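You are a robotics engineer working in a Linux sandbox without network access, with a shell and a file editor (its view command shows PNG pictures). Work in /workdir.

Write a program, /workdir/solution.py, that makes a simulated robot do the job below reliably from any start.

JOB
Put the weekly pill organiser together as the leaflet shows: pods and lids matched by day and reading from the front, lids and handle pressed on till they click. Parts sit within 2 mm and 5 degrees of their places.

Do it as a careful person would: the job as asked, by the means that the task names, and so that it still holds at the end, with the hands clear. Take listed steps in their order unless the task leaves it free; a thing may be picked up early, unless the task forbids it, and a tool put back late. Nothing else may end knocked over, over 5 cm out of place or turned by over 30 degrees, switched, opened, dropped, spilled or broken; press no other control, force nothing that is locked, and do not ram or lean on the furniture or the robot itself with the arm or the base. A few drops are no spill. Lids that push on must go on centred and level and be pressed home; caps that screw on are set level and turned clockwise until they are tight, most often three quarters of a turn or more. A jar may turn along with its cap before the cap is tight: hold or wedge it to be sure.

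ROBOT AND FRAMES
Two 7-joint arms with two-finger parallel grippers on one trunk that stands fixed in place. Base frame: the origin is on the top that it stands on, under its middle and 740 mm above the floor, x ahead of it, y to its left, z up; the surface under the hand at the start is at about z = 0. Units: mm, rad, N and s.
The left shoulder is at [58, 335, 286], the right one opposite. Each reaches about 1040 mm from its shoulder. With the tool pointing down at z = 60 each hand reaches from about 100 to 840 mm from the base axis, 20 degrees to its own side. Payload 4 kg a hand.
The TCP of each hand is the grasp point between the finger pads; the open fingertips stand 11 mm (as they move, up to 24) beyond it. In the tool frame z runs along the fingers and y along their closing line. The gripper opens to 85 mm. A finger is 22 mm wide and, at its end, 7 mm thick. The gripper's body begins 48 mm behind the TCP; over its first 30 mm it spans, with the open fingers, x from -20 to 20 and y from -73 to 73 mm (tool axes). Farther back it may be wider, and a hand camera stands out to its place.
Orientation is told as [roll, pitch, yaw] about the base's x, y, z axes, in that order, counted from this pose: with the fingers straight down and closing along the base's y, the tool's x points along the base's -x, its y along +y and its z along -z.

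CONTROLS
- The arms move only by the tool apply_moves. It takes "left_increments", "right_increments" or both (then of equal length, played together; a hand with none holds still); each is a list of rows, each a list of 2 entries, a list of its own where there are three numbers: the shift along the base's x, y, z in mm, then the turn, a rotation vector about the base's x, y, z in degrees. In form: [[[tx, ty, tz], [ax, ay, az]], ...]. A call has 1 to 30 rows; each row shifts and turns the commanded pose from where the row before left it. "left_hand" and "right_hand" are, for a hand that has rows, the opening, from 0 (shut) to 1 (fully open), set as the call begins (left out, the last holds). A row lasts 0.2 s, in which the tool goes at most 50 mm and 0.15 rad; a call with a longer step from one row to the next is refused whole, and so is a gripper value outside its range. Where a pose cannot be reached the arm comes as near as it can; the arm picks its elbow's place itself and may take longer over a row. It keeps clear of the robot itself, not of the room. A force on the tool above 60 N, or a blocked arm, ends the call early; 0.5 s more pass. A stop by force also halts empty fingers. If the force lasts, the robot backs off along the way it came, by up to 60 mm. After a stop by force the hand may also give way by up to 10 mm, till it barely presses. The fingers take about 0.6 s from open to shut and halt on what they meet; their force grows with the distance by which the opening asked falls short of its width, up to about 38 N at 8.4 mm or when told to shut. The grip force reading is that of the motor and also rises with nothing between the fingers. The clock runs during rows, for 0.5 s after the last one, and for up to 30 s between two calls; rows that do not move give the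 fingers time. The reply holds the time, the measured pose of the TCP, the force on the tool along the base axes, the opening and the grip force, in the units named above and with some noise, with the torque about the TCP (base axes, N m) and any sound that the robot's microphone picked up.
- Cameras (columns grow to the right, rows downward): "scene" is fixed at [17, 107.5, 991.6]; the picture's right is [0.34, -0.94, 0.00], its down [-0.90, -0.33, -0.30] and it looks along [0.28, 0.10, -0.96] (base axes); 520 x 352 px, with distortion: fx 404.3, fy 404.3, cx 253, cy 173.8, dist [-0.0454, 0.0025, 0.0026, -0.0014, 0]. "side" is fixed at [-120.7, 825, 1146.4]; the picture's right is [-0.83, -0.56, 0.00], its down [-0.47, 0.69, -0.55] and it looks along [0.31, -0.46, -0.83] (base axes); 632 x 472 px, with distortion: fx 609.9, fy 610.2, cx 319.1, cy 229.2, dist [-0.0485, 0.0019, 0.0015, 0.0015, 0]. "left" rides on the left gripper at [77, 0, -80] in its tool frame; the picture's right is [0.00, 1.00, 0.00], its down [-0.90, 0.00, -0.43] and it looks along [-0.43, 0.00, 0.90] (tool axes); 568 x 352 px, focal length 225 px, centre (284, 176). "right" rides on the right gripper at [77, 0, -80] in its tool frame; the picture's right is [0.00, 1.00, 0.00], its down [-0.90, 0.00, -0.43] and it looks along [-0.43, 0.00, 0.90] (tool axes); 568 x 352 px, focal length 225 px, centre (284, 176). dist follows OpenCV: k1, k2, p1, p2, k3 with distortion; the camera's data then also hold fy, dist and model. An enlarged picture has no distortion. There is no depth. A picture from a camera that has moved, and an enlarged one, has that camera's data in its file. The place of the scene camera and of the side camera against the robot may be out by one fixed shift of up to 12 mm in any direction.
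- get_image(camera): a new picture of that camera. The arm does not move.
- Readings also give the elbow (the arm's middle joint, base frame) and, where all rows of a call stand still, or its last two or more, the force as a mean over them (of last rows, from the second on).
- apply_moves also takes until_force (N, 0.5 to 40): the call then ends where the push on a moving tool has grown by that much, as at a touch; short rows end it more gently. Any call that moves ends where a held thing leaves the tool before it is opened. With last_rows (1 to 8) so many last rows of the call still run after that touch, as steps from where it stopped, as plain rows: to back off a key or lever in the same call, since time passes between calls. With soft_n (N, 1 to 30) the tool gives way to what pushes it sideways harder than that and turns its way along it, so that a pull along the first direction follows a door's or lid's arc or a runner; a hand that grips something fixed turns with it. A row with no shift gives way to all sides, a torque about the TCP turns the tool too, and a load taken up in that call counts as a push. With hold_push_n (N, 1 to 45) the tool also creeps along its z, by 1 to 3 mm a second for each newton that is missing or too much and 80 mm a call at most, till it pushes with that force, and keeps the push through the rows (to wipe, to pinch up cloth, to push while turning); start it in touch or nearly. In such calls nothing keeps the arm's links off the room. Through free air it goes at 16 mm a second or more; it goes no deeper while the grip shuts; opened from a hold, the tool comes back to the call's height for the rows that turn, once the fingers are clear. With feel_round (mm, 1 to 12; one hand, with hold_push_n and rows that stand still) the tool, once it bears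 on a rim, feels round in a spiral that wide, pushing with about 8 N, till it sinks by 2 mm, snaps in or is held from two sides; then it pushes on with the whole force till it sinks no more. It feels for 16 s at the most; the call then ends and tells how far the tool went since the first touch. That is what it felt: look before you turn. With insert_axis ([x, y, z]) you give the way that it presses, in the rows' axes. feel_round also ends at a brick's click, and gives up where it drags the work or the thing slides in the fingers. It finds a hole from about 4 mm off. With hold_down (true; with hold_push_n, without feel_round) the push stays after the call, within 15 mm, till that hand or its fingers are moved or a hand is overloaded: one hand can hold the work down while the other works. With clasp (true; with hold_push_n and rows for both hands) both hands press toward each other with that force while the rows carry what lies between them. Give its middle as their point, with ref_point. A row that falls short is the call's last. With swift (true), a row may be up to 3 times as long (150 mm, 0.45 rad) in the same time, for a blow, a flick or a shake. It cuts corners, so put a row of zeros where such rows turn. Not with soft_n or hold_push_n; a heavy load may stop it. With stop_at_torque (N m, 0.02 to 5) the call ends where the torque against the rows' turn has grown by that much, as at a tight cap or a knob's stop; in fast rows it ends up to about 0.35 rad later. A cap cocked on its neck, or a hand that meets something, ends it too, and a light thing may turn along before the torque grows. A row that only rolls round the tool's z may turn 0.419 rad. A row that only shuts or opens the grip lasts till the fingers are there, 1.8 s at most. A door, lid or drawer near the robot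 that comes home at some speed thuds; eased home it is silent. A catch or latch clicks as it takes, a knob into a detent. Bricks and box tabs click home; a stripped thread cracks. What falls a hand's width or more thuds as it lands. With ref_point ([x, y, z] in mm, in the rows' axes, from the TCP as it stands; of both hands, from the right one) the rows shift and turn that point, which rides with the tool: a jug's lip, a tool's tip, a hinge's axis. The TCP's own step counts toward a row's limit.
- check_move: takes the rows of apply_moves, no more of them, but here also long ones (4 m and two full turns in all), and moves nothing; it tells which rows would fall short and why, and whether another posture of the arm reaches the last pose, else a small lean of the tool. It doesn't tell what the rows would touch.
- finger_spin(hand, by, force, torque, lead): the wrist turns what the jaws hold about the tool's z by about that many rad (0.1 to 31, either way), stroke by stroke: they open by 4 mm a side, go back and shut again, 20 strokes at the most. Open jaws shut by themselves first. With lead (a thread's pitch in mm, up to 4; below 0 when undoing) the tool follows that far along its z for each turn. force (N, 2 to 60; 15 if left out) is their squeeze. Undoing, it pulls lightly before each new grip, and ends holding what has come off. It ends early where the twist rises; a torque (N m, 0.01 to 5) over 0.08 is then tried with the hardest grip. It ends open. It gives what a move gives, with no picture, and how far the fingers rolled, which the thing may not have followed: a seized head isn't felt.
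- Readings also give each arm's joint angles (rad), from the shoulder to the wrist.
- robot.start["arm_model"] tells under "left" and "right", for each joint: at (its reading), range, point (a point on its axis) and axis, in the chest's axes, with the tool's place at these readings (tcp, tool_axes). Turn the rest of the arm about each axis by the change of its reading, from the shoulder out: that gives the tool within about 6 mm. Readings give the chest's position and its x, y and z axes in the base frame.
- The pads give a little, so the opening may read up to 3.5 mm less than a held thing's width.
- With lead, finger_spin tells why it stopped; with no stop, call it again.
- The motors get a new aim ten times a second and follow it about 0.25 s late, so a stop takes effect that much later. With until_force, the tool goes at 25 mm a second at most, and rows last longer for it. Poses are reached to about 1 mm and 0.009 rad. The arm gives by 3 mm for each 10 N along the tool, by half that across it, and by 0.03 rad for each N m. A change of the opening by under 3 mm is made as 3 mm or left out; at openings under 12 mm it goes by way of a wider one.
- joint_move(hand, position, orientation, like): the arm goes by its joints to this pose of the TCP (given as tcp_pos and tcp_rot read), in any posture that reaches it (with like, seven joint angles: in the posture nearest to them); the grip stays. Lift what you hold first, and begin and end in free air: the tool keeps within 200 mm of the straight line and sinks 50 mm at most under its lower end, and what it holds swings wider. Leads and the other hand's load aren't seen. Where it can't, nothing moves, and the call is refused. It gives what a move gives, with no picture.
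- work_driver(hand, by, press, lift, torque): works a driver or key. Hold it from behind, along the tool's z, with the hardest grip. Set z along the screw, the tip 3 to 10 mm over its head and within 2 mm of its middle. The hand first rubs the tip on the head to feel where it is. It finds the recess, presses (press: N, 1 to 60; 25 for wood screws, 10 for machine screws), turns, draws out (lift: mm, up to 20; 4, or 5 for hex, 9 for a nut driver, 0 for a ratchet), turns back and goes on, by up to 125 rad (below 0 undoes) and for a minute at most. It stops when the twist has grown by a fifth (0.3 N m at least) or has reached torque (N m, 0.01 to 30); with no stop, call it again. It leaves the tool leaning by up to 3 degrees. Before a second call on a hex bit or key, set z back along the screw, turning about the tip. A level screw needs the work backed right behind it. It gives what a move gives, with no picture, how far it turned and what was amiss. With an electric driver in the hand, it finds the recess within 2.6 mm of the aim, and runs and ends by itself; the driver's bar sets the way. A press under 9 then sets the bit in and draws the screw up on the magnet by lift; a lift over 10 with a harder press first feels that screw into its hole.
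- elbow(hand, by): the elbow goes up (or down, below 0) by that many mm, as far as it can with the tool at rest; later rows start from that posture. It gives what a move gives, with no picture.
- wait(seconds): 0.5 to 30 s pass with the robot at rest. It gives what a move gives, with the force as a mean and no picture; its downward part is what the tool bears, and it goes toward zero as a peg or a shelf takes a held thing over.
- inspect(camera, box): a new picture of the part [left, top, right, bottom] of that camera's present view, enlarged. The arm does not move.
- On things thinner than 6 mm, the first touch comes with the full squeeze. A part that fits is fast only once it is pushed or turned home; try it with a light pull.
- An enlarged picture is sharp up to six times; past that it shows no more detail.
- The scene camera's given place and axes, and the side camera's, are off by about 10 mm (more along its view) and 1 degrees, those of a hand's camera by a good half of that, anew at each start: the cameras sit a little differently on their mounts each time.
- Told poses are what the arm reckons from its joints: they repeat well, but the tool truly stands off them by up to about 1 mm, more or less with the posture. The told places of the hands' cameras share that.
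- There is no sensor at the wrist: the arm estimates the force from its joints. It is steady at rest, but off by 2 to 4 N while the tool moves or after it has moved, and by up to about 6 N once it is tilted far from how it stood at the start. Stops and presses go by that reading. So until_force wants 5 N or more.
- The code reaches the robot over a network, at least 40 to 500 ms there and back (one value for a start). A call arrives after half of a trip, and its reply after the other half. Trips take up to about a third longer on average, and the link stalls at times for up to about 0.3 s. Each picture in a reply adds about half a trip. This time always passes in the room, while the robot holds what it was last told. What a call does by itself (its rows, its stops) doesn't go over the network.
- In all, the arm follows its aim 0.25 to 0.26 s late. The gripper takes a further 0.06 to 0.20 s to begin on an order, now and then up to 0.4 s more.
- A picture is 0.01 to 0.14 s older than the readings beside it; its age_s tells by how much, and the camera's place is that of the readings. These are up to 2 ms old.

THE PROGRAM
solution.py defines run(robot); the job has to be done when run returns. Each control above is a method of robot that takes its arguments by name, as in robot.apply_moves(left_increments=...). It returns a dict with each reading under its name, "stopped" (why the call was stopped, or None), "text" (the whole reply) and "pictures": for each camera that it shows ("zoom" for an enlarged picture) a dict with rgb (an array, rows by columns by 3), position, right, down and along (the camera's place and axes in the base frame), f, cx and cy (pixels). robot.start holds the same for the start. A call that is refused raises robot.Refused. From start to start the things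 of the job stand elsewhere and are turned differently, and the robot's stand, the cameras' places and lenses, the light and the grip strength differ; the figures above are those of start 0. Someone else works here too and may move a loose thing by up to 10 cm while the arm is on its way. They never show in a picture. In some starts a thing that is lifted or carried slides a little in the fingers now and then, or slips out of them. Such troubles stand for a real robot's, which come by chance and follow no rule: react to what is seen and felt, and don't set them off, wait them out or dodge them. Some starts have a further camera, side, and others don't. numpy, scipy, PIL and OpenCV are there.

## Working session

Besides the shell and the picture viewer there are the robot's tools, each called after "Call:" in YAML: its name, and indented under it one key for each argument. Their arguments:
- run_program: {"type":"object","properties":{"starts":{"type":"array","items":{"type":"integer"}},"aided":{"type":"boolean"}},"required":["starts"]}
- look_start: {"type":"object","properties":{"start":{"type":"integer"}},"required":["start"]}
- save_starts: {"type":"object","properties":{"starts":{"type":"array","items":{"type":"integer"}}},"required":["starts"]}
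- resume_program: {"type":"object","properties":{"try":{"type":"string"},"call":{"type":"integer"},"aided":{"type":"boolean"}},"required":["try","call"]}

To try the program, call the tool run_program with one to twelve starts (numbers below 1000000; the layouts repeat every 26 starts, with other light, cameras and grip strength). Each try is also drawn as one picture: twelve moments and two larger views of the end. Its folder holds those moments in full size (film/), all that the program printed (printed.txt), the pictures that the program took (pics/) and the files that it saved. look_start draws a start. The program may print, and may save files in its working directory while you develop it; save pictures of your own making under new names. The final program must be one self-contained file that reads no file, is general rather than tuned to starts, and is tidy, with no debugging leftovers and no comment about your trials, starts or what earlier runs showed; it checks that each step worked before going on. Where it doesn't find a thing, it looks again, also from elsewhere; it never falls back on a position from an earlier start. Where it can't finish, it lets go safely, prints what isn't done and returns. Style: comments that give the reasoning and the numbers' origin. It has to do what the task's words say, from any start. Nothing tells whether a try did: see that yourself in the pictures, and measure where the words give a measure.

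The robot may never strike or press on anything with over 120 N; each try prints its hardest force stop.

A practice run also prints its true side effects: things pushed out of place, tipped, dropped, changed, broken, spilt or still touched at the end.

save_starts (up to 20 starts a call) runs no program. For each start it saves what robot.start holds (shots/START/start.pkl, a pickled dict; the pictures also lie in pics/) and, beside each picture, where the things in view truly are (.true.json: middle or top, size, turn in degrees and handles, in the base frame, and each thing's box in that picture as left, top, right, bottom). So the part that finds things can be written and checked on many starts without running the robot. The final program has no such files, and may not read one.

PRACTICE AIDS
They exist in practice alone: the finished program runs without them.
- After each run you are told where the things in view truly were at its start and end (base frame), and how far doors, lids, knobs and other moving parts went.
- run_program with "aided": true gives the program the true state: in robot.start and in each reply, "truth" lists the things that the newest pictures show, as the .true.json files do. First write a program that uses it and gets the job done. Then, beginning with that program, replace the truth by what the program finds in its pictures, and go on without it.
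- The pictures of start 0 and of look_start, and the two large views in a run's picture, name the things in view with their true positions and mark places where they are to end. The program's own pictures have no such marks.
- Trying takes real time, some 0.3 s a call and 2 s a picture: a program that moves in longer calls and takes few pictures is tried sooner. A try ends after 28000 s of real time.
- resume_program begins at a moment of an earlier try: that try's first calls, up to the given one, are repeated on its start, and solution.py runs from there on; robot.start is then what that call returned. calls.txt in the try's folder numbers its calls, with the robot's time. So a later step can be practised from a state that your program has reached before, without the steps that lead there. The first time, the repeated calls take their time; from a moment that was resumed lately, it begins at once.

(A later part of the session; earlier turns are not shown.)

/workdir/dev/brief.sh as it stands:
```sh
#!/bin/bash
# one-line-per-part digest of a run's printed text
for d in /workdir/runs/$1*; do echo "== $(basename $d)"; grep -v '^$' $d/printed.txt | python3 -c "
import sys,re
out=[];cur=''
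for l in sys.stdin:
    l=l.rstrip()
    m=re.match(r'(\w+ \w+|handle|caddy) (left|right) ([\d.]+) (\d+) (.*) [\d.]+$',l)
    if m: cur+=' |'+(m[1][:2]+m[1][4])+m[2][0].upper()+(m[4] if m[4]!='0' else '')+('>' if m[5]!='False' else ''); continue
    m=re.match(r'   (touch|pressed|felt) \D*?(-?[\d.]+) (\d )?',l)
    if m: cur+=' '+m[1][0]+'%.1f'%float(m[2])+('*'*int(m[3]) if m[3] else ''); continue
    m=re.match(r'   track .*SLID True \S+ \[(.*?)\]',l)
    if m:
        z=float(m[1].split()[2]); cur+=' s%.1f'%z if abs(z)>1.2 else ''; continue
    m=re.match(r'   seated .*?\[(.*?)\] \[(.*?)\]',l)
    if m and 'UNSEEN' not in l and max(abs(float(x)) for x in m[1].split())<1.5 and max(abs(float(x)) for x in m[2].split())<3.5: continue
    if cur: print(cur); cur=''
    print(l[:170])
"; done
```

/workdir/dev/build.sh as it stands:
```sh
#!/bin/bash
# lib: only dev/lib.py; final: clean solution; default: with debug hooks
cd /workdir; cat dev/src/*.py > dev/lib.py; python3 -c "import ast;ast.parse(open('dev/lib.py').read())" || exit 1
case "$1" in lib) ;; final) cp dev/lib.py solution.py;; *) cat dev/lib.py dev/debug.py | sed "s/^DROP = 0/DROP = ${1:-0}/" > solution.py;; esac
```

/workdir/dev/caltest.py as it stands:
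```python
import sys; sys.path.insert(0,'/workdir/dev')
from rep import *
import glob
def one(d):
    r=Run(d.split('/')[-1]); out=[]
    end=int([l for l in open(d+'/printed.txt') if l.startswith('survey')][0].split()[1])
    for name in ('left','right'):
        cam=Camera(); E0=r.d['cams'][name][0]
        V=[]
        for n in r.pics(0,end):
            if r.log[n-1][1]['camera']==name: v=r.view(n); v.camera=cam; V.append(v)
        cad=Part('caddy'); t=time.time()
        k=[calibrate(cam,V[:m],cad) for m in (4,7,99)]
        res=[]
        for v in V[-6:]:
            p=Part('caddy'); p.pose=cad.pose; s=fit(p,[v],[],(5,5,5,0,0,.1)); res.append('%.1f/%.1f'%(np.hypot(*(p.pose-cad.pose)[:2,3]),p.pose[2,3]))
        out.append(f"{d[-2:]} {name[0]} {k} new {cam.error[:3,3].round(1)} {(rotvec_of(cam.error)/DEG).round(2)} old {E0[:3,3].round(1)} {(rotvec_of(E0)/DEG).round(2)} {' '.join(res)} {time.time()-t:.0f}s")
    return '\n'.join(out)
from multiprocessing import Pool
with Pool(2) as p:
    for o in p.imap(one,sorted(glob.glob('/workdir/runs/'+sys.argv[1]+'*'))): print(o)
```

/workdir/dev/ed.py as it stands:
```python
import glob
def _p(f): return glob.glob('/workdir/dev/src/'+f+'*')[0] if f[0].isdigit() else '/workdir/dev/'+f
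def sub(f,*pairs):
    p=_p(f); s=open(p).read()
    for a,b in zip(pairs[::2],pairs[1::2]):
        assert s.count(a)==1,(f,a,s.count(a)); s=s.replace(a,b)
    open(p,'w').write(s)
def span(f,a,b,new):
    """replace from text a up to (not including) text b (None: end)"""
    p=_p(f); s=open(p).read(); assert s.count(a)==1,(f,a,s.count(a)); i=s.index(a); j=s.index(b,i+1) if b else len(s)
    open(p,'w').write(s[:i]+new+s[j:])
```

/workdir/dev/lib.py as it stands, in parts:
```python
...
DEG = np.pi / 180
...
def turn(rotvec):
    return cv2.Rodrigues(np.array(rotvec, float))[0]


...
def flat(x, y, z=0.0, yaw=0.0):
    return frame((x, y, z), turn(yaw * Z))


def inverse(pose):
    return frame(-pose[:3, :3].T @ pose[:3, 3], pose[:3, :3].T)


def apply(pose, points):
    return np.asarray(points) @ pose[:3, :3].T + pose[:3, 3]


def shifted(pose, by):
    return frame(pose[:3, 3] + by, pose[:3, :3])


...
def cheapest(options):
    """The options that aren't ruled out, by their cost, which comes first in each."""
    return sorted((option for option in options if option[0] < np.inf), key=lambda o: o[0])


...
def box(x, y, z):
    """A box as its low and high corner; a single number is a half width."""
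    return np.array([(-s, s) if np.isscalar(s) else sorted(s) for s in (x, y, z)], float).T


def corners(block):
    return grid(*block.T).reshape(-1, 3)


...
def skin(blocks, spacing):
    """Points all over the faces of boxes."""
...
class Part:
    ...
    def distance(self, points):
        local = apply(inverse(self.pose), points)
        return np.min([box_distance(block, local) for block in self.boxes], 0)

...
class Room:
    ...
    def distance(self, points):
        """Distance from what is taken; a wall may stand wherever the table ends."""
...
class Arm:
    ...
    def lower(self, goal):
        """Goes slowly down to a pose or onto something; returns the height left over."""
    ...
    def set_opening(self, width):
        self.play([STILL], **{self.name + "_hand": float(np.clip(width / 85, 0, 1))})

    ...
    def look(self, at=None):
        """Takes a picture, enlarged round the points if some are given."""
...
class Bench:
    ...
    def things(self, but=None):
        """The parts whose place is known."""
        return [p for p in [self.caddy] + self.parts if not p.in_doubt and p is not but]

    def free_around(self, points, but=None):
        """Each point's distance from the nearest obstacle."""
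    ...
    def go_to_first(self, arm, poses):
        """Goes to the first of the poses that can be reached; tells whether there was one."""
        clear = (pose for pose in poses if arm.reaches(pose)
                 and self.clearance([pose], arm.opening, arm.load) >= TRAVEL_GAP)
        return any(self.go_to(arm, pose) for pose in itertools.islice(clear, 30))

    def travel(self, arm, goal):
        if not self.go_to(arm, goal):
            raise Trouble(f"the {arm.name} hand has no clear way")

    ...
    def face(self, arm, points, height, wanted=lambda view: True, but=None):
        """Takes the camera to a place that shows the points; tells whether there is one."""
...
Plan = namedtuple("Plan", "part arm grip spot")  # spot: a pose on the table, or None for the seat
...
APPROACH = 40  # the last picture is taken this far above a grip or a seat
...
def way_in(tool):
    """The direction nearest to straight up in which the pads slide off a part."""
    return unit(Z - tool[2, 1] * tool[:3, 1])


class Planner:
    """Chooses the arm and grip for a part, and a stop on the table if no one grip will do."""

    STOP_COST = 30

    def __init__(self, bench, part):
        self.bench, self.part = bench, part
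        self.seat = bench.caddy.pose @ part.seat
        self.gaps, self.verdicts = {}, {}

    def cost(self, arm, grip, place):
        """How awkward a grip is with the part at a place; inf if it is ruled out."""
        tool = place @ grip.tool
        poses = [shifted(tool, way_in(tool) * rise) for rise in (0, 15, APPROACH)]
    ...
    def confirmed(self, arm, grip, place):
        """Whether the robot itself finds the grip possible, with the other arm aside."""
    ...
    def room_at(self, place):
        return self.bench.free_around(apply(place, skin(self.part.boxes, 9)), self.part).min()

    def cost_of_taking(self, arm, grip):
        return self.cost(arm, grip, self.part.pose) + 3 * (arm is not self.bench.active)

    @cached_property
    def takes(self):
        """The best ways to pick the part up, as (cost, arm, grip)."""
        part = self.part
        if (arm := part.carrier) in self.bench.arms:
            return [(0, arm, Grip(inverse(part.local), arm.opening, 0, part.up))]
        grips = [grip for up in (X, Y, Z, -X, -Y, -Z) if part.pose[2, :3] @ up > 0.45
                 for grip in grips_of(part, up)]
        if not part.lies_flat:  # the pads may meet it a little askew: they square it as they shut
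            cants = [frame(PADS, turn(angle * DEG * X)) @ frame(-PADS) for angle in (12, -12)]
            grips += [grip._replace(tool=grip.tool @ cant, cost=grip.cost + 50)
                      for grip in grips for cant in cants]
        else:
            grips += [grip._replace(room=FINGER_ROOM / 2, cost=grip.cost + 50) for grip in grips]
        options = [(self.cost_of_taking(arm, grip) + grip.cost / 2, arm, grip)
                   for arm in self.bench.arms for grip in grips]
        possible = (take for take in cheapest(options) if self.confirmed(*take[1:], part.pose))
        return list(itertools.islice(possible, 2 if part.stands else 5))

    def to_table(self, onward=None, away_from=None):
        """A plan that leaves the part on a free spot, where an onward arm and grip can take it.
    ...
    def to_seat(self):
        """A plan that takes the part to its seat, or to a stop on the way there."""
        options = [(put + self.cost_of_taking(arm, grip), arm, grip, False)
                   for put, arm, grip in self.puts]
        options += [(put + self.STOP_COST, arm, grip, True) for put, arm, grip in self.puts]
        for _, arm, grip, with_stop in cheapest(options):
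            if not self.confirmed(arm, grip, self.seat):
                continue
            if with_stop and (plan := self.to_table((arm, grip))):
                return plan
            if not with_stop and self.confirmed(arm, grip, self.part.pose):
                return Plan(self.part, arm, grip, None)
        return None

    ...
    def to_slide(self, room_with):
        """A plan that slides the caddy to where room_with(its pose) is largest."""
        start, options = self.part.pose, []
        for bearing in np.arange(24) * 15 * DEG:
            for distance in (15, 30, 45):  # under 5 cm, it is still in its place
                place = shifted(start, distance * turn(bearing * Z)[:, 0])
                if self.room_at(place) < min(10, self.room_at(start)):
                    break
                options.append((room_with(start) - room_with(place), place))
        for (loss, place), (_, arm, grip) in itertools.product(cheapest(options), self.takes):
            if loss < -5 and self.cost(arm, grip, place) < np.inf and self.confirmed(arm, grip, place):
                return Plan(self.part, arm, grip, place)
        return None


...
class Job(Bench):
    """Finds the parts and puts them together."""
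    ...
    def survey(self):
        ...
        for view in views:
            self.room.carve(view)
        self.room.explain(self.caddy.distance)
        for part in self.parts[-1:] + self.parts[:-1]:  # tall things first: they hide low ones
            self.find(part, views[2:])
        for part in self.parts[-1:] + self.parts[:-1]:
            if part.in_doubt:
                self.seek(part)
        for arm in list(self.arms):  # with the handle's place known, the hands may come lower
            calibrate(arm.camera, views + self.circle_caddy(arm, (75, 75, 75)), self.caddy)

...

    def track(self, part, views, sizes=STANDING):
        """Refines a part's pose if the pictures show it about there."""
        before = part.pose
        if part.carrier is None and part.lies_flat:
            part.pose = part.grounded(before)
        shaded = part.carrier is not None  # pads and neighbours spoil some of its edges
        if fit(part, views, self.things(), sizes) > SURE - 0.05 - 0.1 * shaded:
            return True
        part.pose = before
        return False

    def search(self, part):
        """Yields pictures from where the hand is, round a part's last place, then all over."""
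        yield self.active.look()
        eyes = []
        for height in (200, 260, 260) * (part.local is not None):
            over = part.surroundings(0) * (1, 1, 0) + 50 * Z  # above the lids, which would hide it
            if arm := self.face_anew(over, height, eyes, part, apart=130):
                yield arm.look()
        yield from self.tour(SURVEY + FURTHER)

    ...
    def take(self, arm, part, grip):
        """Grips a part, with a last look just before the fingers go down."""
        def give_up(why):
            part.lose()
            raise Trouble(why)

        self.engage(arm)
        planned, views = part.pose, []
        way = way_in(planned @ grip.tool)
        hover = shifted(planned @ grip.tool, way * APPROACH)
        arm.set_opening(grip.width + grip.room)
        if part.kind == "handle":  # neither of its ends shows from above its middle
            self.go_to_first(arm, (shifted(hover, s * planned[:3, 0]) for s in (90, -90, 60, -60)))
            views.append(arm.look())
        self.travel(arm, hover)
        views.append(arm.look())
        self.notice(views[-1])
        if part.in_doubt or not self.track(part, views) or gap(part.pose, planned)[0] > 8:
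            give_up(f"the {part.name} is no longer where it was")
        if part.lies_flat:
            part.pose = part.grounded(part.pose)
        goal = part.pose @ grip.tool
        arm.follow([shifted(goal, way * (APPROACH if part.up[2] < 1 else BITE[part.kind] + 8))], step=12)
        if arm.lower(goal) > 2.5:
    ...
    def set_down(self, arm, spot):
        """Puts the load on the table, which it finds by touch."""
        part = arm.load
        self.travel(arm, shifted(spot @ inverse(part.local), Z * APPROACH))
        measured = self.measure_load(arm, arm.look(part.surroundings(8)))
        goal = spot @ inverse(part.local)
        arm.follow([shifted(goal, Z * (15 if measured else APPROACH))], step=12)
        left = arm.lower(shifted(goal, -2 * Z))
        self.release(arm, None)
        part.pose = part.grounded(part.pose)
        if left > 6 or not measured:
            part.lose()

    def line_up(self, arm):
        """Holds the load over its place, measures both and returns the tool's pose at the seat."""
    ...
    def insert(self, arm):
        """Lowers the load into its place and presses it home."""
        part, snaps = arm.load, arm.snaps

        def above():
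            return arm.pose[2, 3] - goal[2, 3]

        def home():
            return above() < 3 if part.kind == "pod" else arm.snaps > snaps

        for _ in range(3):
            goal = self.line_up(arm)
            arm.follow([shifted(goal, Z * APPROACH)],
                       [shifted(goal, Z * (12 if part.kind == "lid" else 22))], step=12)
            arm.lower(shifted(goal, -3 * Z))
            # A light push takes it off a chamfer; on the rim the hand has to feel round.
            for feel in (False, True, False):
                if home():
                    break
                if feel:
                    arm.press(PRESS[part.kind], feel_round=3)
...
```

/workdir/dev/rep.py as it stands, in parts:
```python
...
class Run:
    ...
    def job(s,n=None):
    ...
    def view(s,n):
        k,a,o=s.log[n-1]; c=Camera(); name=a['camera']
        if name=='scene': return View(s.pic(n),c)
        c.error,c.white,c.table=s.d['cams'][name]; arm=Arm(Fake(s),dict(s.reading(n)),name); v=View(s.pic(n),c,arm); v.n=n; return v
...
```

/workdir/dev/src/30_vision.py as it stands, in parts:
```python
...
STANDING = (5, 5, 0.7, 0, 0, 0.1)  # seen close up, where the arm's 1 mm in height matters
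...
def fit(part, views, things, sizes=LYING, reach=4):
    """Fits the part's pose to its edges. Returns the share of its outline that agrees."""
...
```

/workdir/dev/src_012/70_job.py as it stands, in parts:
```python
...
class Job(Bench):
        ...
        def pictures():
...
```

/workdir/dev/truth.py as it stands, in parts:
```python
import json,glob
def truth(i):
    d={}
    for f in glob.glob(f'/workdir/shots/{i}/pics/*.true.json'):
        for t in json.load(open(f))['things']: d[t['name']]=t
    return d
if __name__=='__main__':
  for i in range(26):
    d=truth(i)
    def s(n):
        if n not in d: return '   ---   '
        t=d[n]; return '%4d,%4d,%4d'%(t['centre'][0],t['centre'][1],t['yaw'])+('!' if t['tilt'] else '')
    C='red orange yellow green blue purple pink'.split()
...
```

```bash
cd /workdir/dev; grep -v '^$' ../runs/015_start45/printed.txt | tail -22 | cut -c1-200; ./brief.sh 015 | grep -o "hal[LR].*" | cut -c1-120
```

```text
SAT lid right 50.0 0 False 731.0
   touch SAT lid 0.78 0 [ 0.34 -0.12]
   pressed SAT lid -0.82 1 [ 0.24 -0.12]
SUN lid left 32.0 12 [ 315. -285.] 782.0
   track 530 SUN lid SLID True 0.69 [-0.09 -0.7  -1.34] [-1.52 -0.   -0.4 ]
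SUN lid left 50.0 0 False 812.4
   track 548 SUN lid SLID True 0.82 [-0.89  0.05 -2.14] [ 0.   -0.56 -0.33]
   touch SUN lid -0.44 0 [-0.4   0.12]
   pressed SUN lid -1.94 1 [ 0.4  -0.18]
handle left 20.0 0 [435. -60.] 857.2
   track 583 handle SLID True 0.72 [ 0.05 -0.62  2.92] [0.   0.84 0.05]
handle left 20.0 0 False 891.0
   track 596 handle  False 0.0 [-0.  0.  0.] [0. 0. 0.]
handle: the handle is no longer where it was
handle left 8.0 100 [315. 240.] 936.7
   track 629 handle SLID False 0.0 [-0.  0. -0.] [ 0. -0.  0.]
handle left 20.0 0 False 983.6
   track 656 handle SLID True 0.75 [ 0.04  0.12 -6.54] [ 0.   0.2 -0.2]
   touch handle -0.97 0 [0.17 0.14]
   pressed handle -2.27 1 [0.57 0.34]
The organiser is together.
END {'check_move': 182, 'apply_moves': 338, 'joint_move': 9, 'get_image': 81, 'elbow': 17, 'inspect': 45} cpu 112
halR s-2.5 t12.1 p11.4 f-1.1*
halR s-1.4 t9.6 p9.4 f-1.2*
halL s-2.8 t1.0 p-1.1*
halL s-4.3 t7.5 p7.4 f-4.7*
halL t0.5 p-0.7*
halL> s2.9 |halL
halL100>
halL s-6.5 t-1.0 p-2.3*
halR s-13.0 t-1.5 p-4.9*
halL s-2.6 t0.9 p-1.6*
halL s-2.7 t11.7 p11.5 f10.3 p10.1 t10.3 p10.1 f8.9 p8.8 s1.2 t8.7 p8.4 f7.4 p6.9
halL s-1.8 t11.8 p11.6 f10.4 p10.0 t10.3 p10.1 f8.9 p8.7 s1.4 t8.8 p8.6 f7.7 p7.6
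halL s-1.5 t11.8 p11.6 f10.3 p10.2 t9.9 p9.7 f8.6 p8.4 t8.9 p8.6 f-4.3*
halR s-2.9 t0.9 p-0.2*
halR s-1.9 t1.2 p-0.5*
```

```bash
cd /workdir/dev; cat > /tmp/e.py <<'E'
from ed import *
sub('70',
'''        for arm in list(self.arms):  # with the handle's place known, the hands may come lower
''','''        any(self.gauge(arm, self.parts[-1]) for arm in list(self.arms))
        for arm in list(self.arms):  # with the handle's place known, the hands may come lower
''',
'''    def track(self, part, views, sizes=STANDING):''','''    def track(self, part, views, sizes=STANDING, reach=4):''',
'''fit(part, views, self.things(), sizes) >''','''fit(part, views, self.things(), sizes, reach) >''',
'''    def search(self, part):''','''    def gauge(self, arm, handle):
        """Measures the handle by its two ends, from above its middle; returns the pictures.

        From afar the ends blur into the legs, and one end alone reads up to 3 mm off.
        """
        def amidships(view):
            return abs(apply(inverse(handle.pose), view.eye)[0]) < 70

        ends = apply(handle.pose, [(-142, 0, 60), (142, 0, 60)])
        if not self.face(arm, ends + 10 * Z, 170, amidships, handle):
            return []
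        views = [arm.look(end + corners(box(30, 30, 0))) for end in ends]
        self.track(handle, views, reach=14)
        return views

    def search(self, part):''',
'''        planned, views = part.pose, []
        way = way_in(planned @ grip.tool)
        hover = shifted(planned @ grip.tool, way * APPROACH)
        arm.set_opening(grip.width + grip.room)
        if part.kind == "handle":  # neither of its ends shows from above its middle
            self.go_to_first(arm, (shifted(hover, s * planned[:3, 0]) for s in (90, -90, 60, -60)))
            views.append(arm.look())
        self.travel(arm, hover)
''','''        arm.set_opening(grip.width + grip.room)
        views = self.gauge(arm, part) if part.kind == "handle" else []
        planned = part.pose
        way = way_in(planned @ grip.tool)
        self.travel(arm, shifted(planned @ grip.tool, way * APPROACH))
''',
'''        left = arm.lower(shifted(goal, -2 * Z))''','''        left = arm.lower(shifted(goal, -5 * Z)) - 5''',
'''        if left > 6 or not measured:''','''        if left > 4 or not measured:''',
'''        for _ in range(3):
            goal = self.line_up(arm)
''','''        # No picture shows whether the handle has slid lengthwise; its slots catch it from 2 mm.
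        for slid in (0, 4, -4, 8, -8) if part.kind == "handle" else (0, 0, 0):
            goal = shifted(self.line_up(arm), slid * self.caddy.pose[:3, 0])
''')
sub('65',
'''    def cost_of_taking(self, arm, grip):
        return self.cost(arm, grip, self.part.pose) + 3 * (arm is not self.bench.active)
''','''    def cost_of_taking(self, arm, grip, pose):
        return self.cost(arm, grip, pose) + 3 * (arm is not self.bench.active)
''',
'''self.cost_of_taking(arm, grip) + grip.cost / 2''','''self.cost_of_taking(arm, grip, part.pose) + grip.cost / 2''',
'''    STOP_COST = 30

''','',
'''        options = [(put + self.cost_of_taking(arm, grip), arm, grip, False)
                   for put, arm, grip in self.puts]
        options += [(put + self.STOP_COST, arm, grip, True) for put, arm, grip in self.puts]
        for _, arm, grip, with_stop in cheapest(options):
            if not self.confirmed(arm, grip, self.seat):
                continue
            if with_stop and (plan := self.to_table((arm, grip))):
                return plan
            if not with_stop and self.confirmed(arm, grip, self.part.pose):
                return Plan(self.part, arm, grip, None)
''','''        poses, stop_cost = [self.part.pose], 30
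        if self.part.kind == "handle":  # it fits either way round, and easily topples at a stop
            poses, stop_cost = poses + [poses[0] @ HALF_TURN], 100
        options = [(put + self.cost_of_taking(arm, grip, pose), arm, grip, pose)
                   for put, arm, grip in self.puts for pose in poses]
        options += [(put + stop_cost, arm, grip, None) for put, arm, grip in self.puts]
        for _, arm, grip, pose in cheapest(options):
            if not self.confirmed(arm, grip, self.seat):
                continue
            if pose is None and (plan := self.to_table((arm, grip))):
                return plan
            if pose is not None and self.confirmed(arm, grip, pose):
                self.part.pose = pose
                return Plan(self.part, arm, grip, None)
''',
'''        return self.bench.free_around(apply(place, skin(self.part.boxes, 9)), self.part).min()
''','''        """The gap round the part at a place, wherever it isn't already."""
        points = apply(place, skin(self.part.boxes, 9))
        return self.bench.free_around(points, self.part)[self.part.distance(points) > 1].min(initial=99)
''',
'''                if self.room_at(place) < min(10, self.room_at(start)):''','''                if self.room_at(place) < 5:''')
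sub('10','''def inverse(pose):''','''HALF_TURN = flat(0, 0, 0, np.pi)


def inverse(pose):''')
E
PYTHONPATH=. python3 /tmp/e.py; ./build.sh; cat > /tmp/a.py <<'E'
import sys; sys.path.insert(0,'/workdir/dev')
from rep import *
from truth import truth
r=Run('015_start32'); j=r.job(); j.active=j.arms[0]
j.engage=lambda a:None
print(j.caddy.pose[:3,3])
for k in range(4):
    print([len(Planner(j,p).puts) for p in j.parts])
    part=[p for p in j.parts if not Planner(j,p).puts][:1]
    if not part: break
    part=part[0]
    P=Planner(j,j.caddy)
    print([[round(P.room_at(shifted(j.caddy.pose,d*turn(b*DEG*Z)[:,0]))) for d in(15,30,45)] for b in range(-90,91,15)])
    pl=P.to_slide(lambda pose: j.free_around(apply(pose @ part.seat, [130 * Z]))[0])
    print(part.name,pl and (pl.arm.name,pl.grip.tool[:3,3],pl.grip.cost,pl.spot[:3,3]))
    j.caddy.pose=pl.spot
E
python3 /tmp/a.py
```

```text
[101.08 179.37   0.  ]
[2, 4, 4, 4, 6, 5, 0, 4, 5, 4, 4, 6, 5, 0, 4]
[[19, 17, 17], [23, 25, 29], [27, 32, 40], [29, 33, 38], [31, 36, 33], [32, 29, 32], [32, 29, 35], [-20, -17, -2], [-20, -20, -7], [-20, -20, -14], [-20, -20, -20], [-20, -20, -20], [-20, -20, -20]]
SUN pod ('right', array([-60.  ,   0.  ,  21.61]), np.float64(6.0), array([132.9 , 147.55,   0.  ]))
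[3, 9, 9, 12, 10, 6, 6, 3, 9, 11, 12, 10, 7, 6, 12]
```

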